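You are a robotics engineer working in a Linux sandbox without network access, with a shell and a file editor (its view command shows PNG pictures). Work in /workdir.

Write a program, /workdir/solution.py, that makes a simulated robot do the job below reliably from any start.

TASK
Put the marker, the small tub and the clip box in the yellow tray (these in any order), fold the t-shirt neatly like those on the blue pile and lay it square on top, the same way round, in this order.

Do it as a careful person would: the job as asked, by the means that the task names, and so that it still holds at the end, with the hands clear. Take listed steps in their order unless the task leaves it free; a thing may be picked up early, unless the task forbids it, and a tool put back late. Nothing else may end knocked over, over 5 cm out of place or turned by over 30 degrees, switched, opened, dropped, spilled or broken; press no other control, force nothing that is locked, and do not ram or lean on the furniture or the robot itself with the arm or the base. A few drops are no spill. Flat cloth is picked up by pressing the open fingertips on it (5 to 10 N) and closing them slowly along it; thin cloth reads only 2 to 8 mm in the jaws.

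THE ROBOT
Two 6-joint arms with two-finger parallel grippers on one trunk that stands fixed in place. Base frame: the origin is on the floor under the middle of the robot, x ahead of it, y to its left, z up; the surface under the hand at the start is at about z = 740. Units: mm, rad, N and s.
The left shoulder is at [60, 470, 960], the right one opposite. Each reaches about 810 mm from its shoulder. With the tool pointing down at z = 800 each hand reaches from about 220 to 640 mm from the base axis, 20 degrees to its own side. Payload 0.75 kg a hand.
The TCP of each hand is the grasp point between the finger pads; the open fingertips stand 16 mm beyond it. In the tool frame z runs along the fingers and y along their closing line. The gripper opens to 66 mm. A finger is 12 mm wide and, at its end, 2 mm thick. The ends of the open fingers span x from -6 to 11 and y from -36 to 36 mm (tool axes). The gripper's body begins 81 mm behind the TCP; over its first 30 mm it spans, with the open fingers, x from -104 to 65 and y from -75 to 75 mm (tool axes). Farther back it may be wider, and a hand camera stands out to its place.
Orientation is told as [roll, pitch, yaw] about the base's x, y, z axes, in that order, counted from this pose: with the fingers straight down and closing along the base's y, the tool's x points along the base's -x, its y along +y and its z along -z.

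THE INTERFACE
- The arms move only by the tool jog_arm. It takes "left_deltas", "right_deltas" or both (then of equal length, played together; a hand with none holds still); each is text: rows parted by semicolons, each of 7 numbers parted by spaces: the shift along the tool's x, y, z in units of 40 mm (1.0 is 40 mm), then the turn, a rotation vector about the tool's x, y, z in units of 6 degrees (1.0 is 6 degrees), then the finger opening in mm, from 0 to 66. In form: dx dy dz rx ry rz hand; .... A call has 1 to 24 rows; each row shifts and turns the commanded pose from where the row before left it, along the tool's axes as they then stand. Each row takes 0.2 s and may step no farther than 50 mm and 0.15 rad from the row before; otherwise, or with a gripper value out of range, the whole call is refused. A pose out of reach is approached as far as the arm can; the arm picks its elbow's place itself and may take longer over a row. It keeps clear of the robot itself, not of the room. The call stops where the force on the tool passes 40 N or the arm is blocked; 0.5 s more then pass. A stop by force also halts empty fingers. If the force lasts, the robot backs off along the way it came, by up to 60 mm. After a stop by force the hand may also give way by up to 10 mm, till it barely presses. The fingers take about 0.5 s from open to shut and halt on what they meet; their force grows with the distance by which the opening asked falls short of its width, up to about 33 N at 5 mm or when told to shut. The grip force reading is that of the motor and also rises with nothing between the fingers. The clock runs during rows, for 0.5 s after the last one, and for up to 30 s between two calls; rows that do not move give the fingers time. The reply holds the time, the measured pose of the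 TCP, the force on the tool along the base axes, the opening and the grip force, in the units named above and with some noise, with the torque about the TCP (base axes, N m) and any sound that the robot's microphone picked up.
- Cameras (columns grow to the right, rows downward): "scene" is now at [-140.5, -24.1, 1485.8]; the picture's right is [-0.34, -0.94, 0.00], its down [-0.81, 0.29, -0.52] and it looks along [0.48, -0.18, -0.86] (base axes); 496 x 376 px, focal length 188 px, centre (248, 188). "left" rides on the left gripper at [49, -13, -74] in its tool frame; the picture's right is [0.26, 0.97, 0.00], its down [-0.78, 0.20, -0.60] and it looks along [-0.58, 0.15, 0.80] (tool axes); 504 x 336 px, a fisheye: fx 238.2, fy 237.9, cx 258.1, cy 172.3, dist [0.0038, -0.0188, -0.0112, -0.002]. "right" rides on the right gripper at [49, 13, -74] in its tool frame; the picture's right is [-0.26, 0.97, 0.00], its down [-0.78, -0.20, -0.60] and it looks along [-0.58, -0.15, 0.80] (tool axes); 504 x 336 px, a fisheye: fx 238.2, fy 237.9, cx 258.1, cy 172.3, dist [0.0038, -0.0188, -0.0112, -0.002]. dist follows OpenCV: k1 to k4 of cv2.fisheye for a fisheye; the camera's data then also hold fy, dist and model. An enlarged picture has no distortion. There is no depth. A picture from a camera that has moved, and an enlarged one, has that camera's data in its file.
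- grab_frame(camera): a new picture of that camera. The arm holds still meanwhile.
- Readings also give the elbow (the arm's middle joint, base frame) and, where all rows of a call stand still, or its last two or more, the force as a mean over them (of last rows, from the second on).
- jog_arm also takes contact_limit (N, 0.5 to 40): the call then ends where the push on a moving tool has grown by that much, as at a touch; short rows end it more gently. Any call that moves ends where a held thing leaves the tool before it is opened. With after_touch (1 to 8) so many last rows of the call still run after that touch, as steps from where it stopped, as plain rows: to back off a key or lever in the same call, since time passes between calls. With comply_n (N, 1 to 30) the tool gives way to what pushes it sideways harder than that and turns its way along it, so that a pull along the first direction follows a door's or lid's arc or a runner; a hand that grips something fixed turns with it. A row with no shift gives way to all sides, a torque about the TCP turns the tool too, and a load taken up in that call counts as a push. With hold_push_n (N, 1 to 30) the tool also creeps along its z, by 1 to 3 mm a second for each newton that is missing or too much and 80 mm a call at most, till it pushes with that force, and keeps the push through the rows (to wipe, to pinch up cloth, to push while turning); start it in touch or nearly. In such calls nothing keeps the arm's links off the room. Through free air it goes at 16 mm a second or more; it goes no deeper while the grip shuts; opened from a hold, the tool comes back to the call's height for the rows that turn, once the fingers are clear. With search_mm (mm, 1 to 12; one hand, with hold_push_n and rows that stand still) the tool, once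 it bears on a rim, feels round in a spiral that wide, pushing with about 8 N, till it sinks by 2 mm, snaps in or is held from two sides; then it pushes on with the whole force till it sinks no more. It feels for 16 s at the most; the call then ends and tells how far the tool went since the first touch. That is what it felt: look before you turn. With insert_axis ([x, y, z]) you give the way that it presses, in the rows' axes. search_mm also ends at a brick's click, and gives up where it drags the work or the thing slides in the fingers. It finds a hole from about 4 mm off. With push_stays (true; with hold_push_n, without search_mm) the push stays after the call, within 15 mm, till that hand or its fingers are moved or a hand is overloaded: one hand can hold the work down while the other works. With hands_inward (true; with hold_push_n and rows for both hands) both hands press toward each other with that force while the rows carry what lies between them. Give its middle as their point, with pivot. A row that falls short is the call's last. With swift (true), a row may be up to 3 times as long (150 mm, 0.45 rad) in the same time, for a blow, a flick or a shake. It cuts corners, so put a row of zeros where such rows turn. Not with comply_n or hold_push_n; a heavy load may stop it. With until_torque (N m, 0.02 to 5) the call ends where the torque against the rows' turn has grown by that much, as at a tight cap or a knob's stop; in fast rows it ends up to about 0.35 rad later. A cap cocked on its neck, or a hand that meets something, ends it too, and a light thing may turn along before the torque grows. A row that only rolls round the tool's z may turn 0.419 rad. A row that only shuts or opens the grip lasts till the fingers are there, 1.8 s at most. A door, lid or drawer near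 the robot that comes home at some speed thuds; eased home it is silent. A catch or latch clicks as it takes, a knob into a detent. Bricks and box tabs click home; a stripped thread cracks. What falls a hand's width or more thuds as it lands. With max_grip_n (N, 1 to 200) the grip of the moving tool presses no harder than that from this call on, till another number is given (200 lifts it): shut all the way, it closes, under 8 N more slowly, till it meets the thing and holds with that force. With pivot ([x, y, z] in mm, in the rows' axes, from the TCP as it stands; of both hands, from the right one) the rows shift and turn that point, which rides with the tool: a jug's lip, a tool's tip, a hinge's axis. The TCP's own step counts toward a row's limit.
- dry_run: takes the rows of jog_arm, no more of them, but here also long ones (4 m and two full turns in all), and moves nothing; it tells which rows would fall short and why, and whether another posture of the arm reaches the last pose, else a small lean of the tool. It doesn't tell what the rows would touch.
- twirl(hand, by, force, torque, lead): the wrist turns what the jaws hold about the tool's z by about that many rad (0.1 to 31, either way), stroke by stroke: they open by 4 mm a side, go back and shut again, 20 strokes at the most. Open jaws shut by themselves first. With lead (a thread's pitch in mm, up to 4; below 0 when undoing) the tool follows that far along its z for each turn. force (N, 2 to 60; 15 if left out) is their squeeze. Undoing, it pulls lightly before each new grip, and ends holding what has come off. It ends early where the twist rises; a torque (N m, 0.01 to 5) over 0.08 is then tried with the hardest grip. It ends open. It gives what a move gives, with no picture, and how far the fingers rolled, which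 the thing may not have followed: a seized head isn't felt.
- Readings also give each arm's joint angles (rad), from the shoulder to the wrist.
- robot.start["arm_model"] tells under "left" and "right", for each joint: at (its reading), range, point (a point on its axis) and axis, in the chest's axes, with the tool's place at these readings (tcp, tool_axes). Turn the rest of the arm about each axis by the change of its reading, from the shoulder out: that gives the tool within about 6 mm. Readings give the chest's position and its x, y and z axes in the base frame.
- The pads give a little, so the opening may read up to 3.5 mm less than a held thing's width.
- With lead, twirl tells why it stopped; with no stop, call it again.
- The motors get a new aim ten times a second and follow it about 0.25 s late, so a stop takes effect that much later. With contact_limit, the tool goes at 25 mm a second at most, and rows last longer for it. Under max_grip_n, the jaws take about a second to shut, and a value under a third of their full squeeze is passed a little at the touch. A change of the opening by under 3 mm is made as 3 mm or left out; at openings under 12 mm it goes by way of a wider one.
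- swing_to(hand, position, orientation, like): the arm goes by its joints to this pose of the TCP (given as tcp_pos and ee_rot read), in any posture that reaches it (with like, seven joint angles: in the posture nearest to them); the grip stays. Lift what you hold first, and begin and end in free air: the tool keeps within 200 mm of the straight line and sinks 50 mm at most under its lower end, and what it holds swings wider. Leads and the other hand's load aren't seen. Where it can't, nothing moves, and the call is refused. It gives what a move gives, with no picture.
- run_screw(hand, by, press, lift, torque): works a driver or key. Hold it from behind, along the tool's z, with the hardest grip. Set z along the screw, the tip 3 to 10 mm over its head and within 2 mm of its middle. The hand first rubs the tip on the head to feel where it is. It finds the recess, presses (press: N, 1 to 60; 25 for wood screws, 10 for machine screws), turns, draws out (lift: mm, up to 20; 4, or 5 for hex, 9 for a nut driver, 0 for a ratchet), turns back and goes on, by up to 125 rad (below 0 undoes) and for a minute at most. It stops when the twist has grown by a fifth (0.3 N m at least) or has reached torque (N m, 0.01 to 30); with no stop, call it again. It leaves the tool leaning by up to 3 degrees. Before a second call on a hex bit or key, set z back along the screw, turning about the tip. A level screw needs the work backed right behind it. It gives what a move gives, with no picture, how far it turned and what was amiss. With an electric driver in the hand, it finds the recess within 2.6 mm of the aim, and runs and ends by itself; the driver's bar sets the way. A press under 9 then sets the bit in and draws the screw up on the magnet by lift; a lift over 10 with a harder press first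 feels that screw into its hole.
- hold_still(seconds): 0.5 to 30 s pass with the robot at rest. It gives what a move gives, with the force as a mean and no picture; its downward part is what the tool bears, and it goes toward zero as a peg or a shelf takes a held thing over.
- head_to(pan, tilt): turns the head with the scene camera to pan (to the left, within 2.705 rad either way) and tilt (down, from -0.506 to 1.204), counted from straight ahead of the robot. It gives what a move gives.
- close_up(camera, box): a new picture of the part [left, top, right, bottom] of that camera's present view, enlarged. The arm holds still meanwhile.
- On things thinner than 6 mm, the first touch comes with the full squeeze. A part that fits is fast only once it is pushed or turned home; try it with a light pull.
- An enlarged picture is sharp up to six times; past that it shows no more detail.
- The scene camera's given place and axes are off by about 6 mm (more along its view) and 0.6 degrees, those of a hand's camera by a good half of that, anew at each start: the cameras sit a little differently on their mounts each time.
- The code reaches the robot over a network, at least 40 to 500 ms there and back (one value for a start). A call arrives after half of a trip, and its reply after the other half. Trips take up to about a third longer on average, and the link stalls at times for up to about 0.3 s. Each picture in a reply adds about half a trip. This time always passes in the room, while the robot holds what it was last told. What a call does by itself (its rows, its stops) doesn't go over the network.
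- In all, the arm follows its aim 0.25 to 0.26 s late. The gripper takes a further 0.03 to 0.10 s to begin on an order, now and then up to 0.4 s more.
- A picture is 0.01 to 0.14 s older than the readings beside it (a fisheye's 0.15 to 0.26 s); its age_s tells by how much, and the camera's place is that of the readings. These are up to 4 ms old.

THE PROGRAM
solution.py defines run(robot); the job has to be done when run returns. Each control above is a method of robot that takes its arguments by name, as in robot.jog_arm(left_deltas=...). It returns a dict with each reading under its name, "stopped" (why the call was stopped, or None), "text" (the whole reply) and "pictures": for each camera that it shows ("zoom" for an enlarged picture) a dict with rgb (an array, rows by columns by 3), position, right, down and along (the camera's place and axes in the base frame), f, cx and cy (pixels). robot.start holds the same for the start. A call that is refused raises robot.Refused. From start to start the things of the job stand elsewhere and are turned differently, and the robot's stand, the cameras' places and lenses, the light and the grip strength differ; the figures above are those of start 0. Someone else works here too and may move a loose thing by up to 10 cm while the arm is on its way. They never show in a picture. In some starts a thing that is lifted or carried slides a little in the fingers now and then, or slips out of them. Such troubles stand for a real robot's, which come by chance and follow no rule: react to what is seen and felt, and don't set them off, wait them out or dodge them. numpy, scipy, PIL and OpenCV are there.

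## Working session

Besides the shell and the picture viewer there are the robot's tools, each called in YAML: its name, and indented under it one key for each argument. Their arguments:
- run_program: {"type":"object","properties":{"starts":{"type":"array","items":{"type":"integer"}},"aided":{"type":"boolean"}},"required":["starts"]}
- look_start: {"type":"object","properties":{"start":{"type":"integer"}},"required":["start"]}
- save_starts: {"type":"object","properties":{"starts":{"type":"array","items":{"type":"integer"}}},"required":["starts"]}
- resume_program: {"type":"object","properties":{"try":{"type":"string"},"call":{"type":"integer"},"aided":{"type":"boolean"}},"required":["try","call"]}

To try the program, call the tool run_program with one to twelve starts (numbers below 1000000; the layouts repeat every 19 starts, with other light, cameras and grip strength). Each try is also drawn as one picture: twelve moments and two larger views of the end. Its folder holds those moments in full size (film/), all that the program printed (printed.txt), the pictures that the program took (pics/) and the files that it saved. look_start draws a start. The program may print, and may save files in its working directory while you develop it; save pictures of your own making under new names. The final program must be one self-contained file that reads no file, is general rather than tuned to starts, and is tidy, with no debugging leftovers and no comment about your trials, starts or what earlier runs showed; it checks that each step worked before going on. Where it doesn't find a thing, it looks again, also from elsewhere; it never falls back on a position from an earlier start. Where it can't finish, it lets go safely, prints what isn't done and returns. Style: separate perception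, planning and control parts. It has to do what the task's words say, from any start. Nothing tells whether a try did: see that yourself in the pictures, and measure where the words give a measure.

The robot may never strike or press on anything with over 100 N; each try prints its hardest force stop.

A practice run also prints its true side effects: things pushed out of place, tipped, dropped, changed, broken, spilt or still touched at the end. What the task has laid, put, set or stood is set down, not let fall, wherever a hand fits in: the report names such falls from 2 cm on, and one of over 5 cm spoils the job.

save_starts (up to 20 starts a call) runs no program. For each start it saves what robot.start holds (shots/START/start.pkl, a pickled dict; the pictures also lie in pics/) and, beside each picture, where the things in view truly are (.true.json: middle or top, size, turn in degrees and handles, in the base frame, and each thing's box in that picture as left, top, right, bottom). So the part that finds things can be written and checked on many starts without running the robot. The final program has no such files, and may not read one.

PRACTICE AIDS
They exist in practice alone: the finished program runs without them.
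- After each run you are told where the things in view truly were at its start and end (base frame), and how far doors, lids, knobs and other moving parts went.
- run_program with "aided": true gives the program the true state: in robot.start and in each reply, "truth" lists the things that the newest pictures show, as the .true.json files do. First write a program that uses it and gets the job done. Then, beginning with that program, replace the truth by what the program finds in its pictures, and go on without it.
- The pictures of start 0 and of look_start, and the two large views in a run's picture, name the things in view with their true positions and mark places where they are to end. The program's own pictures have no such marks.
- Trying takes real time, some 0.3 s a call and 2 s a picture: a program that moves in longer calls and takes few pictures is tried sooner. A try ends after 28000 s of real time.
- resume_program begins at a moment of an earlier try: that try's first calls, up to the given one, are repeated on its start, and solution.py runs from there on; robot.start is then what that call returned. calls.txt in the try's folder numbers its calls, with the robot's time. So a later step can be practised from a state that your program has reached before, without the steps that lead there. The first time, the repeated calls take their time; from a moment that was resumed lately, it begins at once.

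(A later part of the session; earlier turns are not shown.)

```bash
cd /workdir && cat p/b1_things.py p/b2_cloth.py p/c_plan.py p/c1_things.py
```

```text
# ---------------------------------------------------------------- perception: the tray and the small things

@dataclass(frozen=True)
class Kind:
    """A thing known by the hue of its coloured part: a block with round corners, longest along u."""
    name: str
    hues: tuple
    size: tuple
    corner: float
    heights: tuple

    def coloured(self, rgb):
        hue, saturation, value = channels(cv2.cvtColor(rgb.astype(np.float32), cv2.COLOR_RGB2HSV))
        return ((hue - self.hues[0]) % 360 < self.hues[1] - self.hues[0]) & (saturation > 0.62) & (value > 30)

    def distance(self, frame, xy):
        """How far the points lie outside the thing."""
        beyond = abs(frame.local(xy)) - vec(*self.size) / 2 + self.corner
        return norm(np.maximum(beyond, 0)) + np.minimum(beyond.max(-1), 0) - self.corner

    def extent(self, frame, eye, level):
        """How far the thing, seen from eye against the level, extends in each of the compass directions."""
        own = abs(COMPASS @ frame.axes.T) @ (vec(*self.size) / 2 - self.corner) + self.corner
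        scales = (eye[2] - level) / (eye[2] - TABLE - vec(*self.heights))
        return COMPASS @ eye[:2] + np.outer(scales, COMPASS @ (frame.origin - eye[:2]) + own).max(0)


COMPASS = toward(np.arange(0.0, 360.0, 10.0)).T
TRAY = Kind('tray', (33, 58), (220, 150), 10, (2, 30))
TUB = Kind('small tub', (100, 165), (50, 50), 25, (36, 47))
BOX = Kind('clip box', (9, 31), (70, 45), 1, (1, 28))
MARKER = Kind('marker', (-15, 8), (118, 14), 3, (3, 16))


def locate(kind, camera):
    """The frame of the thing in this picture, or None."""
    grid, level = Map((TABLE_FRONT - 30, TABLE_BACK), (-350, TABLE_LEFT + 50), 1.0), TABLE + np.mean(kind.heights)
    layers, covered = grid.sample(camera, np.dstack([kind.coloured(camera.rgb), is_dark(camera.rgb)]).astype(np.float32), level)
    hidden = cv2.dilate((~covered | (layers[..., 1] > 0.5)).astype(np.uint8), np.ones((7, 7)))
    mask = cv2.morphologyEx((covered & (layers[..., 0] > 0.5)).astype(np.uint8), cv2.MORPH_OPEN, np.ones((3, 3)))
    best, least = None, 5.0
    for blob in blobs(cv2.morphologyEx(mask, cv2.MORPH_CLOSE, np.ones((9, 9))), 0.25 * np.prod(kind.size))[:3]:
        points = outline(grid, blob)
        outermost = points[np.argmax(points @ COMPASS.T, 0)]
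        extent, cut_off = np.sum(outermost * COMPASS, 1) + 0.5, grid.read(hidden, outermost) > 0.5

        def misfit(values):
            x, y, angle, swell = values
            excess = kind.extent(Frame((x, y), angle), camera.position, level) + swell - extent
            return np.r_[np.where(cut_off & (excess > 0), 0.03 * excess, excess), swell, swell]

        middle, long_way, _ = main_axis(grid.xy[blob])
        fit = least_squares(misfit, vec(*middle, long_way + 90, 0), loss='cauchy', f_scale=2.5)
        error = np.percentile(abs(fit.fun), 70) + 0.5 * abs(fit.x[3])
        if error < least and cut_off.mean() < 0.6:
            best, least = Frame(fit.x[:2], wrap(fit.x[2], 180)), error
    return best


def wall_offset(camera, wall):
    """How far beyond the frame's origin, along u, the camera above it sees the outside of the tray's rim."""
    steps = np.arange(30.0, -30.0, -1.0)
    places = wall.place(np.stack(np.meshgrid(steps, (16, 24, 32)), -1))
    yellow = camera.read(TRAY.coloured(camera.rgb), np.insert(places, 2, TABLE + TRAY.heights[1], -1)).mean(0) > 0.5
    return steps[np.argmax(yellow)] if yellow.any() and not yellow[0] else 0.0


# ---------------------------------------------------------------- perception: cloth

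SHIRT_LENGTH = 679.0
PRINT_LENGTH, PRINT_PLACE, PRINT_SLANT = 143.0, vec(-3.5, 189), 1.6
SHOULDER_LINE = np.array([(120, 140, 160), (20, 30, 40)])
PILE_HALF, PILE_LENGTH, PILE_HEIGHT = 143.0, 372.0, 39.0
TABLE_MAP = Map((170, TABLE_BACK), (TABLE_RIGHT, TABLE_LEFT + 25), 1.25)


def read_print(grid, ink, red, blue):
    """The shirt's frame if the ink is its chest print: a white word with a line of orange letters below it."""
    warmth = red / blue
    white = np.median(warmth[ink & (blue >= np.percentile(blue[ink], 75))])
    word = grid.xy[ink & (red > 0.6 * np.percentile(red[ink], 90)) & (warmth < 1.12 * white)]
    if len(word) * grid.step ** 2 < 800:
        return None
    middle, along, length = main_axis(word)
    letters = Frame(middle, along + 90).local(grid.xy[ink & (warmth >= np.percentile(warmth[ink], 88))])
    angle = wrap(along + 90 + PRINT_SLANT + 180 * (np.median(letters[:, 1]) < 0))
    return Frame(middle, angle).moved(-PRINT_PLACE) if abs(length - PRINT_LENGTH) < 45 else None


def find_prints(grid, rgb):
    """The frames, with their origin between the collar's tips, of all shirts whose chest print is in view."""
    red, _, blue = channels(rgb) + 5
    frames = []
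    for cloth in blobs(is_blue(rgb), 20000 / grid.step ** 2):
        ink = (ndimage.binary_erosion(ndimage.binary_fill_holes(cloth), iterations=6)
               & (red / blue > np.median((red / blue)[cloth]) + 0.2) & (red > 1.5 * np.median(red[cloth])))
        patches = blobs(cv2.dilate(ink.astype(np.uint8), np.ones((int(24 / grid.step),) * 2)), 5000 / grid.step ** 2)
        frames += [read_print(grid, ink & patch, red, blue) for patch in patches]
    return [frame for frame in frames if frame]


class Cloth:
    """The outline of the largest piece of blue cloth in a view from above."""

    def __init__(self, grid, rgb, ignore=False):
        self.grid = grid
        parts = blobs(is_blue(rgb) & ~np.asarray(ignore), 10000 / grid.step ** 2)
        if not parts:
            raise Failure('the t-shirt is not to be seen')
        self.mask = ndimage.binary_fill_holes(parts[0])
        self.depth = grid.step * (ndimage.distance_transform_edt(self.mask) - ndimage.distance_transform_edt(~self.mask)
                                  - self.mask + 0.5)

    def inside(self, xy):
        """How far inside the outline the points lie."""
        return self.grid.read(self.depth, np.atleast_2d(xy))

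    def end(self, frame, starts, way):
        """For each start (u, v), how far the cloth goes on from there in the direction way of the frame."""
        steps = np.arange(0.0, 600.0)
        return np.array([steps[np.argmax(self.inside(frame.place(start + np.outer(steps, way))) < 0)] for start in starts])

    def lower_edge(self, shirt):
        """The straight line that gives v along the cloth's lower edge for each u of the shirt's frame."""
        across = np.arange(-140.0, 141.0, 20.0)
        return np.poly1d(theilslopes(200 + self.end(shirt, [(u, 200) for u in across], (0, 1)), across, method='joint')[:2])

    def shoulder_droop(self, shirt):
        """How much lower than on a smooth shirt the outline of the shoulder runs, where the side is to be folded."""
        return np.mean(150 - self.end(shirt, [(u, 150) for u in SHOULDER_LINE[0]], (0, -1)) - SHOULDER_LINE[1])

    def outermost_hold(self, direction, opening, margin):
        """The place farthest out in the direction where both open fingertips stand that far within the cloth, and the yaw."""
        places = self.grid.xy[(self.depth > 9) & (self.depth < 60) & (self.grid.xy[..., 0] > TABLE_FRONT + 35)]
        best = (-np.inf,)
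        for yaw in direction + np.arange(-90.0, 90.0, 5.0):
            spread = opening / 2 * toward(yaw + 90)
            depth = np.minimum(self.inside(places + spread), self.inside(places - spread))
            merit = places @ toward(direction) + 2 * np.minimum(depth, margin)
            best = max(best, (merit.max(), *places[np.argmax(merit)], yaw))
        return vec(*best[1:3]), best[3]


def hanging_skew(camera, left, right):
    """How much higher than the right hand the left one has to be for the edge of the cloth beside it to hang plumb."""
    outward, depths, steps = unit((left - right) * (1, 1, 0)), np.arange(60.0, 301.0, 10.0), np.arange(110.0, -70.0, -1.0)
    blue = camera.read(is_blue(camera.rgb), left + steps[:, None] * outward - depths[:, None, None] * vec(0, 0, 1)) > 0.5
    found = blue.any(1) & ~blue[:, 0]
    if found.mean() < 0.6:
        return 0.0
    slope = theilslopes(steps[blue.argmax(1)][found], depths[found])[0]
    return np.clip(left[2] - right[2] - slope * norm(left - right), -30, 35)


# ---------------------------------------------------------------- planning: tool poses

WRIST_REACH, TRUNK_FRONT = 592.0, 200.0
UPRIGHT = np.zeros(2)
LEANS = np.arange(-60.0, 130.0, 0.25)


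def tool_axes(yaw, tilt):
    """tilt is the direction in which the fingers point away from straight down, as long as the angle."""
    return spin(vec(tilt[1], -tilt[0], 0)) @ spin(vec(0, 0, yaw)) @ TOOL_DOWN


def yaw_and_tilt(axes, near):
    """The reverse of tool_axes, with the yaw that is nearest to the given one."""
    fingers = axes[:, 2]
    tilt = unit(fingers[:2]) * heading((-fingers[2], norm(fingers[:2])))
    return near - spin_of(tool_axes(near, tilt).T @ axes)[2], tilt


def steepest_tilt(tip):
    """The most that a hand may lean without its body touching the table."""
    return 45 + 0.5 * max(tip[2] - TABLE - 20, 0)


def strain(hand, tip, tilts):
    """For each tilt, by how much the pose is beyond the arm, how straight the wrist is and how stretched the arm."""
    angles = np.radians(norm(tilts)) + 1e-9
    fingers = np.c_[np.radians(tilts) * (np.sin(angles) / angles)[:, None], -np.cos(angles)]
    distance, shoulder, forearm = arm_angles(hand, tip - (WRIST_TO_TCP + TCP_TO_TIP) * fingers)
    outward = toward(azimuth(hand, tip))
    bend = np.subtract(*(np.arctan2(v[:, :2] @ outward, -v[:, 2]) for v in (forearm, fingers)))
    beyond = (np.maximum(distance - WRIST_REACH, 0) + 200 * np.maximum(shoulder - 1.17, 0)
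              + 100 * np.maximum(bend - 2.0, 0) + 10 * np.maximum(norm(tilts) - steepest_tilt(tip), 0))
    return beyond, 20 * np.maximum(0.6 - bend, 0), 20 * np.maximum(shoulder - 1.07, 0)


def nearest_tilt(hand, tip, wanted, way):
    """The tilt that the arm allows, changed from the wanted one along way, and by how much even that is beyond it."""
    tilts = wanted + np.outer(LEANS, way)
    beyond, straight, stretched = strain(hand, tip, tilts)
    best = np.argmin(beyond + straight + stretched * max(1 - norm(wanted) / 15, 0) + 0.1 * abs(LEANS))
    return tilts[best], beyond[best]


def tool_pose(hand, tip, yaw, tilt=UPRIGHT):
    """Tool axes for the fingertips at tip, leaning outward as far as the reach needs it."""
    return tool_axes(yaw, nearest_tilt(hand, tip, tilt, toward(azimuth(hand, tip)))[0])


def level_tilt(hand, tip, yaw, lean=0.0):
    """A tilt about the closing line, which keeps both fingertips level, and by how much it is beyond the arm."""
    way = toward(yaw) * (1 if toward(yaw) @ toward(azimuth(hand, tip)) > 0 else -1)
    return nearest_tilt(hand, tip, lean * way, way)


@dataclass(frozen=True)
class Hold:
    """Where and how a hand puts its fingertips on cloth."""
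    xy: np.ndarray
    yaw: float
    tilt: np.ndarray
    opening: float

    def above(self, height):
        return at(self.xy, height), self.yaw, self.tilt


def level_hold(hand, places, yaw, opening, lean=0.0, most_turn=60):
    """The hold with level fingertips at the first of the places that is within reach and clear of the trunk.
    Its yaw and outward lean are as near to the wanted ones as can be."""
    for xy in places:
        tip = at(xy + 8 * toward(azimuth(hand, xy)))
        for turn in sorted(range(-most_turn, most_turn + 1, 5), key=abs):
            if level_tilt(hand, tip, yaw + turn, lean)[1] < 0.5:
                hold = Hold(xy, yaw + turn, level_tilt(hand, at(xy), yaw + turn, lean)[0], opening)
                if (at(xy) - (WRIST_TO_TCP + TCP_TO_TIP) * tool_axes(hold.yaw, hold.tilt)[:, 2])[0] > TRUNK_FRONT:
                    return hold
    raise Mishap('a place on the cloth is out of reach')


def overreach(hand, tip, poses):
    """For each of several tool axes, by how much it is beyond the arm's reach and joints, or too flat for the table."""
    def angle(a, b):
        return np.degrees(np.arccos(np.clip(np.sum(a * b, -1) / (norm(a) * norm(b) + 1e-9), -1, 1)))

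    fingers = poses[:, :, 2]
    wrist = tip - (WRIST_TO_TCP + TCP_TO_TIP) * fingers
    distance, shoulder, forearm = arm_angles(hand, wrist)
    hinge, bend = np.cross(forearm, fingers), angle(forearm, fingers)
    excesses = (distance - WRIST_REACH, 200 * (shoulder - 1.15), angle(hinge, np.cross((0, 0, 1), wrist - SHOULDER[hand])) - 95,
                18 - bend, bend - 118, angle(hinge, poses[:, :, 1]) - 160, angle(fingers, vec(0, 0, -1)) - steepest_tilt(tip))
    return np.maximum(excesses, 0).sum(0)


def steady_path(hand, hold, ridge, tips, turns):
    """Way points through the tips for a hand that holds one end of a ridge of cloth, which is turned about the vertical.
    Where the arm needs it the hand rolls about the ridge; it pitches as little as it can, as that kinks the cloth."""
    roll, pitch = (grid.ravel() for grid in np.meshgrid(np.arange(-100.0, 101, 5), np.arange(-60.0, 61, 5)))
    stands = spin(np.outer(roll, ridge)) @ spin(np.outer(pitch, np.cross(ridge, (0, 0, 1)))) @ tool_axes(hold.yaw, hold.tilt)
    change = 2 * (np.subtract.outer(roll, roll) ** 2 + np.subtract.outer(pitch, pitch) ** 2)
    awkward = 0.1 * roll ** 2 + np.where(pitch > 0, 0.3, 1.0) * pitch ** 2
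    total, sources = change[np.argmin(awkward)], []
    for tip, turn in zip(tips, turns):
        ways = total + change
        sources.append(ways.argmin(1))
        total = ways.min(1) + awkward + 300 * overreach(hand, tip, spin(vec(0, 0, turn)) @ stands)
    path, best = [], np.argmin(total)
    for tip, turn, source in zip(tips[::-1], turns[::-1], sources[::-1]):
        path.append((tip, *yaw_and_tilt(spin(vec(0, 0, turn)) @ stands[best], hold.yaw + turn)))
        best = source[best]
    return path[::-1]


# ---------------------------------------------------------------- planning: the tray and the small things

@dataclass(frozen=True)
class Item:
    """How a small thing is taken: its width, the fingertips' height, the jaws' opening, the turns from its length
    and the shifts along it that a grasp may have, and its place (u, v) in the tray."""
    kind: Kind
    width: float
    height: float
    opening: float
    turns: tuple
    shifts: tuple
    slot: tuple
    rolls: bool = False


ITEMS = (Item(TUB, 49, 16, 66, tuple(range(-90, 90, 10)), (0,), (55, 25)),
         Item(BOX, 44, 6, 64, (0, -8, 8), (0, -12, 12), (-45, 22)),
         Item(MARKER, 17, 4, 42, (0, -10, 10, -20, 20, -30, 30), (0, -15, 15, -30, 30, -45, 45), (0, -40), rolls=True))
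TRAY_FLOOR = 4.0
TRAY_HANDLE = (108, -6)
TRAY_ASIDE = Frame((770, 472), 90)


@dataclass(frozen=True)
class Grasp:
    """shift is the grasp's distance from the thing's middle along the yaw; lean is (ahead, to the left)."""
    xy: np.ndarray
    yaw: float
    shift: float
    lean: np.ndarray

    def above(self, height):
        return at(self.xy, height), self.yaw, self.lean[0] * toward(self.yaw) + self.lean[1] * toward(self.yaw + 90)


def plan_grasp(item, frame, others):
    """The grasp of the left hand that is within reach, leans least and keeps clear of the others (kind, frame)."""
    leans = np.stack(np.meshgrid(np.arange(-45.0, 46), np.arange(-40.0, 41)), -1).reshape(-1, 2)
    outward, best = azimuth(LEFT, frame.origin), (np.inf, None)
    for turn in item.turns:
        yaw = outward + wrap(frame.angle - 90 + turn - outward, 180)
        axes = np.array([toward(yaw), toward(yaw + 90)])
        for shift in item.shifts:
            xy = frame.place((shift, 0))
            fingers = xy + np.outer([-1, 1], axes[1]) * (item.opening / 2 + 4)
            crowding = sum(np.maximum(12 - kind.distance(other, fingers), 0).sum() for kind, other in others)
            beyond, straight, stretched = strain(LEFT, at(xy, item.height), leans @ axes)
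            costs = (3 * beyond + straight + stretched + abs(leans) @ (0.05, 0.15 if item.rolls else 0.4) + 2 * crowding
                     + 0.1 * abs(shift) + (0.01 * abs(yaw - outward) if item.kind is TUB else 0.2 * abs(turn)))
            k = np.argmin(costs)
            if costs[k] < best[0] and beyond[k] < 25:
                best = costs[k], Grasp(xy, yaw, np.copysign(shift, (xy - frame.origin) @ axes[0]), leans[k])
    if best[1] is None:
        raise Failure(f'the {item.kind.name} is out of reach')
    return best[1]


def plan_set_down(item, grasp, tray):
    """The hand's pose that sets the thing level in its place in the tray."""
    slot = tray.place(item.slot)
    if item.kind is TUB:
        yaw = grasp.yaw + azimuth(LEFT, slot) - azimuth(LEFT, grasp.xy)
    else:
        yaw = grasp.yaw + wrap(tray.angle - 90 - grasp.yaw, 180)
    return Grasp(slot + grasp.shift * toward(yaw), yaw, grasp.shift, grasp.lean * (1, not item.rolls))


def lies_in(tray, kind, frame):
    ends = frame.place(np.outer([-1, 1], ((kind.size[0] - kind.size[1]) / 2, 0)))
    return TRAY.distance(tray, ends).max() < 4 - kind.size[1] / 2
```

```bash
cd /workdir && cat p/c2_shirt.py p/d_ctl.py
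```

```text
# ---------------------------------------------------------------- planning: the shirt and the pile
#
# The shirt is shaken out by a sleeve and a corner of its hem.  Lifted by a line across its middle and drawn over
# the table's edge, it comes to lie with its lower half underneath.  Lifted once more, by a line along one side,
# it is laid on the pile to and fro, which puts both sides and sleeves underneath.  Both hands are needed for
# that, so the pile is drawn between them and pushed back afterwards.

HEAP_TIPS = {LEFT: dict(direction=134, opening=48, margin=11), RIGHT: dict(direction=188, opening=56, margin=11)}
SMOOTHING_LINES, SMOOTH = (-152.0, 138.0), 18.0
CROSS_HOLDS = {LEFT: vec(-172, 381), RIGHT: vec(198, 360)}
SIDE_LINES = {LEFT: 143.0, RIGHT: 131.0}
HEM_MARGIN, FOLD_MARGIN = 20.0, 28.0
PILE_BETWEEN, PILE_GYRATION = Frame((438, -188), -21), 128.0
LIFT, DRAWING_HEIGHT = 55.0, 326.0


def carrying(holds, *legs, stretch=1.0):
    """For each leg, the way points of the hands that hold a ridge of cloth.  A leg is a list of stations: the place of
    the middle between the holds, how far the cloth has been turned, the height, and how much higher the left hand is."""
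    middle = np.mean([hold.xy for hold in holds.values()], 0)
    stations, ends = [vec(*middle, 0, LIFT, 0)], [0]
    for leg in legs:
        for xy, *rest in leg:
            way = vec(*xy, *rest, 0)[:5] - stations[-1]
            count = int(np.ceil((norm(way[[0, 1, 3]]) + 2.5 * abs(way[2])) / 60))
            stations += list(stations[-1] + np.outer(np.arange(1, count + 1) / count, way))
        ends.append(len(stations) - 1)
    paths = {}
    for hand, hold in holds.items():
        offset = vec(*(hold.xy - middle), 0)
        tips = [at((x, y), height + SIDE[hand] * rise / 2) + spin(vec(0, 0, turn)) @ offset * stretch
                for x, y, turn, height, rise in stations[1:]]
        paths[hand] = steady_path(hand, hold, unit(offset), tips, [station[2] for station in stations[1:]])
    return [{hand: path[first:last] for hand, path in paths.items()} for first, last in zip(ends, ends[1:])]


def plan_shaking_holds(cloth):
    """The two tips of the heap."""
    tips = {hand: cloth.outermost_hold(**tip) for hand, tip in HEAP_TIPS.items()}
    return {hand: level_hold(hand, [xy], yaw - 180, HEAP_TIPS[hand]['opening']) for hand, (xy, yaw) in tips.items()}


def plan_shaking(holds):
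    """Lifts the shirt clear of the table, lowers it behind the table's front edge and draws it over that."""
    def spread(*stations):
        return {hand: [(at((x, y + SIDE[hand] * 258), height), 0, UPRIGHT) for x, y, height in stations] for hand in HANDS}

    lift = spread((480, -80, 680))
    lift[LEFT].insert(0, (at(holds[LEFT].xy + (10, 45), 210), holds[LEFT].yaw))
    lift[RIGHT].insert(0, (at(holds[RIGHT].xy + (15, 0), 210), 0))
    lower = spread((300, 70, 560), (205, 70, 540), (215, 70, 260), (300, 70, 100))
    draw = {LEFT: [(at((712, 326), 100), 0), (at((727, 326), 35), 0)],
            RIGHT: [(at((662, -187), 70), 0), (at((686, -187), 20), 0)]}
    return lift, lower, draw


def open_hold(hand, shirt, u, v, opening):
    """A hold on the open shirt, moved toward its middle until it is within reach and well clear of the table's edge."""
    places = shirt.place([(u - np.copysign(inward, u), v) for inward in range(0, 120, 4)])
    return level_hold(hand, places[places[:, 0] > TABLE_FRONT + 32], shirt.angle - 90, opening, most_turn=15)


def plan_smoothing(shirt, hem, u):
    """Along the line at u, the left hand keeps the shoulder in place while the right one draws the hem to its full length."""
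    starts = {LEFT: open_hold(LEFT, shirt, u, 114, 50), RIGHT: open_hold(RIGHT, shirt, u, hem(u) - 55, 50)}
    return starts, {**starts, RIGHT: replace(starts[RIGHT], xy=starts[RIGHT].xy + (SHIRT_LENGTH - hem(u)) * shirt.axes[1])}


def plan_cross_holds(shirt):
    """Where the open shirt is taken across its middle."""
    return {hand: open_hold(hand, shirt, u, v, 56) for hand, (u, v) in CROSS_HOLDS.items()}


def plan_cross_fold(shirt, holds):
    """Turns the hanging shirt to face the robot, lowers it behind the table's front edge and draws it over that."""
    span = holds[LEFT].xy - holds[RIGHT].xy
    turn, y = 88.5 - heading(span), min(248 - shirt.local(holds[RIGHT].xy)[0], 72) + norm(span) / 2
    return carrying(holds, [(holds[RIGHT].xy + span / 2 + (15, 0), 0, 200), ((440, 100), turn - 55, 440), ((330, y), turn - 5, 450),
                            ((240, y), turn, 440)],
                    [((x, y), turn, height) for x, height in ((215, 400), (215, 270), (300, 140), (510, 80), (568, 28))])


def plan_unpleating(shirt, droop):
    """The left hand keeps the chest in place while the right one draws the drooping shoulder outward."""
    starts = {hand: level_hold(hand, shirt.place([place]), yaw, 36)
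              for hand, place, yaw in ((LEFT, (-10, 170), -30), (RIGHT, (184, 122), 60))}
    way = min(12 + 2.2 * droop, 55) * vec(0.95, -0.3) @ shirt.axes
    return starts, {**starts, RIGHT: replace(starts[RIGHT], xy=starts[RIGHT].xy + way)}


def plan_side_holds(shirt, fold):
    """Where the side of the cross-folded shirt is taken: near the fold, and just within the hidden hem.
    The right hand leans like the left one, to make room for it."""
    length = fold(SIDE_LINES[LEFT])
    level = max(np.clip(2 * length - SHIRT_LENGTH + HEM_MARGIN, 94, 140), 292 - shirt.place((SIDE_LINES[RIGHT], 0))[0])
    places = {hand: shirt.place([(SIDE_LINES[hand], v)]) for hand, v in ((LEFT, length - FOLD_MARGIN), (RIGHT, level))}
    left = level_hold(LEFT, places[LEFT], shirt.angle - 360, 56)
    lean = np.clip(norm(left.tilt) - 3, 18, 27)
    return {LEFT: left, RIGHT: level_hold(RIGHT, places[RIGHT], shirt.angle - 172, 64, lean)}


def plan_laying(shirt, fold, holds, pile, skew=0.0):
    """Shows the hanging shirt to the camera, turns it the pile's way round, draws its lower end onto the pile and lays
    the rest back over that.  skew is how much farther up the cloth the left hand holds it than the right one.
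    What the left arm lacks of reach for the drawing is made up for by height."""
    span, middle = holds[LEFT].xy - holds[RIGHT].xy, np.mean([hold.xy for hold in holds.values()], 0)
    level, turn = shirt.local(middle)[1] - fold(0) / 2 - 14, (pile.angle - shirt.angle) % 360
    farthest = at(pile.place((-165, level + norm(span) / 2)), PILE_HEIGHT + DRAWING_HEIGHT)
    short = np.clip(1.5 * (norm(farthest - SHOULDER[LEFT]) - 802), 0, 50)

    def over_pile(u, height, lead=0.0, rise=0.0):
        return pile.place((u, level)), turn - np.degrees(lead / norm(span)), PILE_HEIGHT + height, rise

    return carrying(
        holds, [(middle + (0, 30), 10, 250), ((430, 100), 48, 430), ((380, 40), 95, 445), ((387, 30), 110, 455)],
        [((400, 10), 135, 470, skew), over_pile(110, 470, 0, skew)],
        [over_pile(-50, DRAWING_HEIGHT + 20 + short, 0, skew), over_pile(short - 175, DRAWING_HEIGHT + short, 20, skew)],
        [over_pile(short / 2 - 153, 270, 14, skew), over_pile(-115, 225, 0.2 * skew, skew)],
        [over_pile(-45, 165, 0.5 * skew, 0.8 * skew), over_pile(30, 105, 0.7 * skew, 0.5 * skew)],
        [over_pile(90, 55, 0.7 * skew, 7 + 0.2 * skew), over_pile(120, 27, 0.7 * skew + 3, 11)], stretch=1.02)


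def plan_drawing(pile, goal, grips):
    """Where the hands press on the pile's top, at the grips (u, v), and where they take it."""
    starts, ends = {}, {}
    for hand, grip in grips.items():
        xy = pile.place(grip)
        yaw = azimuth(hand, xy) if len(grips) > 1 else 20
        starts[hand] = Hold(xy, yaw, level_tilt(hand, at(xy, PILE_HEIGHT), yaw)[0], 20 if len(grips) > 1 else OPEN)
        ends[hand] = replace(starts[hand], xy=goal.place(grip), yaw=yaw + goal.angle - pile.angle)
    return starts, ends


def pushed(pile, length, turn, count=6):
    """The places that the pile takes when it is pushed along an arc, square to its left side."""
    frames = [pile]
    for _ in range(count):
        frames.append(frames[-1].moved((0, 0), turn / count / 2).moved((-length / count, 0), turn / count / 2))
    return frames


def plan_push(pile, home, longest):
    """The first of the strokes that take the pile home: the way of the fingertips on its left side, and where it ends.
    The pile is steered by where along that side they push; the end near the robot is within better reach."""
    def misfit(values):
        length, rates, end = values[0], values[1:], pile
        for rate in rates:
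            end = pushed(end, length, rate * length)[-1]
        return np.r_[(end.origin - home.origin) / 8, (end.angle - home.angle) / 5, rates / np.where(rates > 0, 0.2, 0.1)]

    distance = norm(home.origin - pile.origin)
    count = int(distance / 200) + 1
    length, rate = least_squares(misfit, vec(distance / count + 10, *np.zeros(count)), x_scale=vec(50, *np.full(count, 0.1)),
                                 bounds=([10] + [-0.2] * count, [np.inf] + [0.3] * count)).x[:2]
    frames = pushed(pile, min(length, longest), rate * min(length, longest))
    return [frame.moved((PILE_HALF, PILE_GYRATION ** 2 * np.radians(rate))) for frame in frames], frames[-1]


# ---------------------------------------------------------------- control: the body

NO_TRIM = np.zeros(3), np.eye(3)


class Arm:
    """What one hand aims at, and the command that was last sent for it."""

    def __init__(self, hand):
        self.hand = hand
        self.tip, self.axes, self.yaw, self.tilt = None, None, 0.0, UPRIGHT
        self.opening = OPEN
        self.sent = None
        self.trim = NO_TRIM


class Body:
    """Moves the hands to true places and takes pictures with true cameras."""

    ROW_TIME = 0.2
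    HEAD = (-0.15, 0.85)

    def __init__(self, robot):
        self.robot, self.state = robot, robot.start
        self.calibration = Calibration()
        self.arms = {hand: Arm(hand) for hand in HANDS}
        self.scene = None
        for hand in HANDS:
            self.adopt(hand)

    # readings

    def reading(self, hand):
        axes = Rotation.from_euler('xyz', self.state[hand + '_ee_rot']).as_matrix() @ TOOL_DOWN
        return vec(*self.state[hand + '_tcp_pos']), axes

    def pose(self, hand):
        """The true fingertips and tool axes."""
        tcp, axes = self.reading(hand)
        matrix, shift = self.calibration.tool_error(hand, tcp, axes)
        return matrix @ (tcp + TCP_TO_TIP * axes[:, 2]) + shift, matrix @ axes

    def tip(self, hand):
        return self.pose(hand)[0]

    def width(self, hand):
        return self.state[hand + '_gripper_width']

    # pictures

    def look(self, centre, radius):
        """An enlarged scene picture of the table round centre."""
        if self.scene is None:
            self.state = self.robot.head_to(pan=self.HEAD[0], tilt=self.HEAD[1])
            self.scene = Camera(self.robot.grab_frame(camera='scene')['pictures']['scene'])
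        point = centre if len(centre) == 3 else at(centre)
        size = vec(*self.scene.rgb.shape[1::-1])
        half = np.minimum(self.scene.focal[0] * radius / self.scene.local(point)[2] * size / size[0], size / 2)
        middle = np.clip(self.scene.project(point), half, size - half)
        reply = self.robot.close_up(camera='scene', box=[int(v) for v in (*(middle - half), *(middle + half))])
        return Camera(reply['pictures']['zoom']).remounted(self.calibration.scene)

    def survey(self):
        return [self.look((560, y), 380) for y in (300, -100, -480, -780)]

    def look_from(self, hand):
        camera = Camera(self.robot.grab_frame(camera=hand)['pictures'][hand]).remounted(self.calibration.mount[hand])
        return camera.carried(*self.calibration.tool_error(hand, *self.reading(hand)))

    # motion

    def command(self, hand, tip, axes):
        """The pose to send, so that the soft arm comes to rest with its fingertips at tip."""
        tcp = tip - TCP_TO_TIP * axes[:, 2]
        matrix, shift = self.calibration.tool_error(hand, tcp, axes)
        sag = 0.02 * max(norm(tcp[:2] - SHOULDER[hand][:2]) - 280, 0)
        trim = self.arms[hand].trim
        return matrix.T @ (tcp - shift) + vec(0, 0, sag) + trim[0], trim[1] @ matrix.T @ axes

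    def adopt(self, hand, turned=True):
        """Takes the place where the hand has got to as its aim and its command."""
        arm = self.arms[hand]
        tcp, axes = self.reading(hand)
        arm.tip, true_axes = self.pose(hand)
        arm.sent = (tcp, axes if turned else arm.sent[1])
        arm.trim = (np.zeros(3), np.eye(3) if turned else arm.trim[1])
        if turned:
            arm.axes, (arm.yaw, arm.tilt) = true_axes, yaw_and_tilt(true_axes, arm.yaw)

    def send(self, rows, **options):
        """rows: for each hand a list of (tcp, axes, opening).  Tells whether all of them ran."""
        for first in range(0, len(next(iter(rows.values()))), 24):
            texts, turning = {}, {}
            for hand, track in rows.items():
                arm, lines = self.arms[hand], []
                turning[hand] = norm(spin_of(arm.sent[1].T @ track[first:first + 24][-1][1])) > 2
                for tcp, axes, opening in track[first:first + 24]:
                    step = arm.sent[1].T @ (tcp - arm.sent[0]) / 40, spin_of(arm.sent[1].T @ axes) / 6
                    lines.append(' '.join(f'{v:.5f}' for v in (*step[0], *step[1], opening)))
                    arm.sent, arm.opening = (tcp, axes), opening
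                texts[hand + '_deltas'] = ';'.join(lines)
            self.state = self.robot.jog_arm(**texts, **options)
            if self.state['stopped']:
                for hand in rows:
                    self.adopt(hand, turning[hand] or 'measured' in self.state['stopped'])
                return False
            short = [hand for hand in rows if f'{hand} hand out of reach' in self.state['text']]
            if 'hold_push_n' not in options and not self.resync(short):
                for hand in rows:
                    self.adopt(hand)
                return False
        return True

    def move(self, paths, speed=240.0, opening=None, exact=False, **options):
        """paths: for each hand equally many way points (tip, yaw, tilt); yaw and tilt may be left out.
        Unless they are exact, the hands lean as the reach needs it."""
        swift = speed > 245 and not options
        longest, widest = (145.0, 25.0) if swift else (48.0, 8.3)
        rows = {hand: [] for hand in paths}
        for points in zip(*paths.values()):
            last = {hand: rows[hand][-1] if rows[hand] else self.arms[hand].sent for hand in paths}
            legs = {hand: self.leg(hand, last[hand], exact, *point) for hand, point in zip(paths, points)}
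            count = int(np.ceil(max(leg[0] for leg in legs.values()) / (speed * self.ROW_TIME) + 1e-6))
            while True:
                tracks = {hand: [leg[1](k / count) for k in range(1, count + 1)] for hand, leg in legs.items()}
                excess = 0.0
                for hand, track in tracks.items():
                    poses = [last[hand]] + track
                    for a, b in zip(poses, poses[1:]):
                        excess = max(excess, norm(b[0] - a[0]) / longest, norm(spin_of(a[1].T @ b[1])) / widest)
                if excess <= 1:
                    break
                if count > 200:
                    raise Failure('no smooth path for the hands')
                count = int(np.ceil(count * excess))
            for hand, track in tracks.items():
                rows[hand] += [(*pose, self.arms[hand].opening if opening is None else opening) for pose in track]
        return self.send(rows, **(dict(swift=True) if swift else options))

    def travel(self, paths, speed, **options):
        """Moves through free air.  Hands that are stopped go on once more, slowly, from the nearest way point."""
        if self.move(paths, speed, **options):
            return True
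        nearest = np.argmin(sum(norm(np.array([point[0] for point in path]) - self.tip(hand)) for hand, path in paths.items()))
        return self.move({hand: path[nearest:] for hand, path in paths.items()}, 140, **options)

    def leg(self, hand, last, exact, tip, yaw=None, tilt=None):
        """Makes the way point the hand's aim; gives the way's length and the command along it."""
        arm = self.arms[hand]
        start = vec(*arm.tip, arm.yaw, *arm.tilt)
        end = vec(*tip, arm.yaw if yaw is None else yaw, *(arm.tilt if tilt is None else tilt))

        def pose(aim):
            return aim[:3], tool_axes(aim[3], aim[4:]) if exact else tool_pose(hand, aim[:3], aim[3], aim[4:])

        def along(part):
            tcp, axes = self.command(hand, *pose(start + (end - start) * part))
            return tcp + leftover[0] * (1 - part), spin(leftover[1] * (1 - part)) @ axes

        first = self.command(hand, *pose(start))
        leftover = last[0] - first[0], spin_of(last[1] @ first[1].T)
        (arm.tip, arm.axes), arm.yaw, arm.tilt = pose(end), end[3], end[4:]
        return norm(end[:3] - start[:3]), along

    def shift(self, hands, by, **options):
        return self.move({hand: [(self.arms[hand].tip + by,)] for hand in hands}, **options)

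    def settle(self, hands, within=3.0, tries=2):
        """Trims the commands until the hands stand where they aim."""
        for _ in range(tries):
            off = []
            for hand in hands:
                arm = self.arms[hand]
                tip, axes = self.pose(hand)
                turn = spin_of(arm.axes @ axes.T)
                if norm(arm.tip - tip) > within or norm(turn) > 0.5 * within:
                    arm.trim = (limited(arm.trim[0] + arm.tip - tip, 30),
                                spin(limited(spin_of(spin(turn) @ arm.trim[1]), 4)))
                    off.append(hand)
            if not off:
                return
            self.shift(off, np.zeros(3))

    def resync(self, hands, posture=None):
        """Sends the pose anew as a whole, since pressing or falling short leaves the robot's own command unknown.
        Tells whether the robot took it."""
        taken = True
        for hand in hands:
            tcp, axes = self.arms[hand].sent
            orientation = Rotation.from_matrix(axes @ TOOL_DOWN).as_euler('xyz')
            try:
                self.state = self.robot.swing_to(hand=hand, position=tcp.tolist(), orientation=orientation.tolist(),
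                                                 like=posture or self.state[hand + '_joint angles'])
            except self.robot.Refused:
                self.adopt(hand)
                taken = False
        return taken

    def swing(self, hand, tip, yaw):
        """Goes by the joints, into the posture with the elbow up and the forearm unrolled."""
        arm = self.arms[hand]
        arm.tip, arm.yaw, arm.tilt, arm.trim = tip, yaw, UPRIGHT, NO_TRIM
        arm.axes = tool_pose(hand, tip, yaw)
        arm.sent = self.command(hand, tip, arm.axes)
        self.resync([hand], [float(-SIDE[hand] * np.radians(azimuth(hand, tip))), 0.0, 0.0, 1.4, 0.0, 1.6, 0.0])

    def fingers(self, hands, opening=None, rows=2, **options):
        """Rows that stand still, while the fingers go to the opening or keep theirs."""
        done = self.send({hand: [(*self.arms[hand].sent, self.arms[hand].opening if opening is None else opening)] * rows
                          for hand in hands}, **options)
        if done and 'hold_push_n' in options:
            for hand in hands:
                self.adopt(hand, turned=False)
        return done

    def approach(self, holds, height):
        """Goes quickly to that height over the holds, with their openings."""
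        for hand, hold in holds.items():
            self.arms[hand].opening = hold.opening
        self.travel({hand: [hold.above(height)] for hand, hold in holds.items()}, 450)

    def above(self, holds, height, **options):
        return self.move({hand: [hold.above(height)] for hand, hold in holds.items()}, **options)

    def down(self, hands):
        """Straight down, in the tools' axes."""
        return unit(sum(self.arms[hand].axes.T @ vec(0, 0, -1) for hand in hands)).tolist()

    def drag(self, starts, ends, height, push):
        """Presses the fingertips on what lies at that height at the starts, and draws it to the ends."""
        hands = list(starts)
        self.approach(starts, height + 130)
        self.above(starts, height + 26)
        self.settle(hands)
        self.above(starts, height - 1, speed=100)
        self.fingers(hands, rows=4, hold_push_n=push, insert_axis=self.down(hands))
        if all(abs(self.tip(hand)[2] - TABLE - height) < 14 for hand in hands):
            self.move({hand: [(at(hold.xy, self.arms[hand].tip[2] - TABLE), hold.yaw)] for hand, hold in ends.items()},
                      speed=120, hold_push_n=push, insert_axis=self.down(hands))
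        for hand in hands:
            self.adopt(hand, turned=False)
        self.shift(hands, vec(0, 0, 120))
        self.resync(hands)

    # hands out of the way, calibration

    def park(self, aside=(), hands=HANDS):
        """Takes the hands out of the camera's way; those named go beside the trunk."""
        rests = {hand: (vec(130, 720 * SIDE[hand], 1070), 50 * SIDE[hand]) if hand in aside
                 else (vec(340, 480 * SIDE[hand], 980), 0) for hand in hands}
        away = {hand: [(*rest, UPRIGHT)] for hand, rest in rests.items() if norm(self.tip(hand) - rest[0]) > 40}
        for hand in away:
            self.arms[hand].trim = NO_TRIM
        if away:
            self.travel(away, 500)
        for hand in away:
            if norm(self.tip(hand) - rests[hand][0]) > 60:
                self.swing(hand, *rests[hand])

    def calibrate(self):
        """Looks at the table with all three cameras; the stands are (x, y, z, yaw, lean) of the left hand."""
        stands = [(350, 400, 985, 0, 0), (550, 300, 985, 50, 0), (550, 300, 985, -70, 0), (570, 170, 985, -35, 25),
                  (330, 150, 985, -30, 0), (450, 300, 940, 0, -20), (650, 400, 965, 0, 20)]
        for hand in HANDS:
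            self.swing(hand, vec(130, 720 * SIDE[hand], 1070), 50 * SIDE[hand])
        views, shots = self.survey(), []
        for lower in (0, 40):
            for x, y, z, yaw, lean in stands:
                tips = {hand: vec(x, y * SIDE[hand], z - lower) for hand in HANDS}
                self.move({hand: [(tip, yaw * SIDE[hand], lean * toward(azimuth(hand, tip)))] for hand, tip in tips.items()}, speed=400)
                self.fingers(HANDS, OPEN)
                shots += [(hand, *self.reading(hand), self.look_from(hand)) for hand in HANDS]
            if self.calibration.solve(views, shots):
                return self.park()
        raise Failure('the cameras do not agree on where the table is')
```

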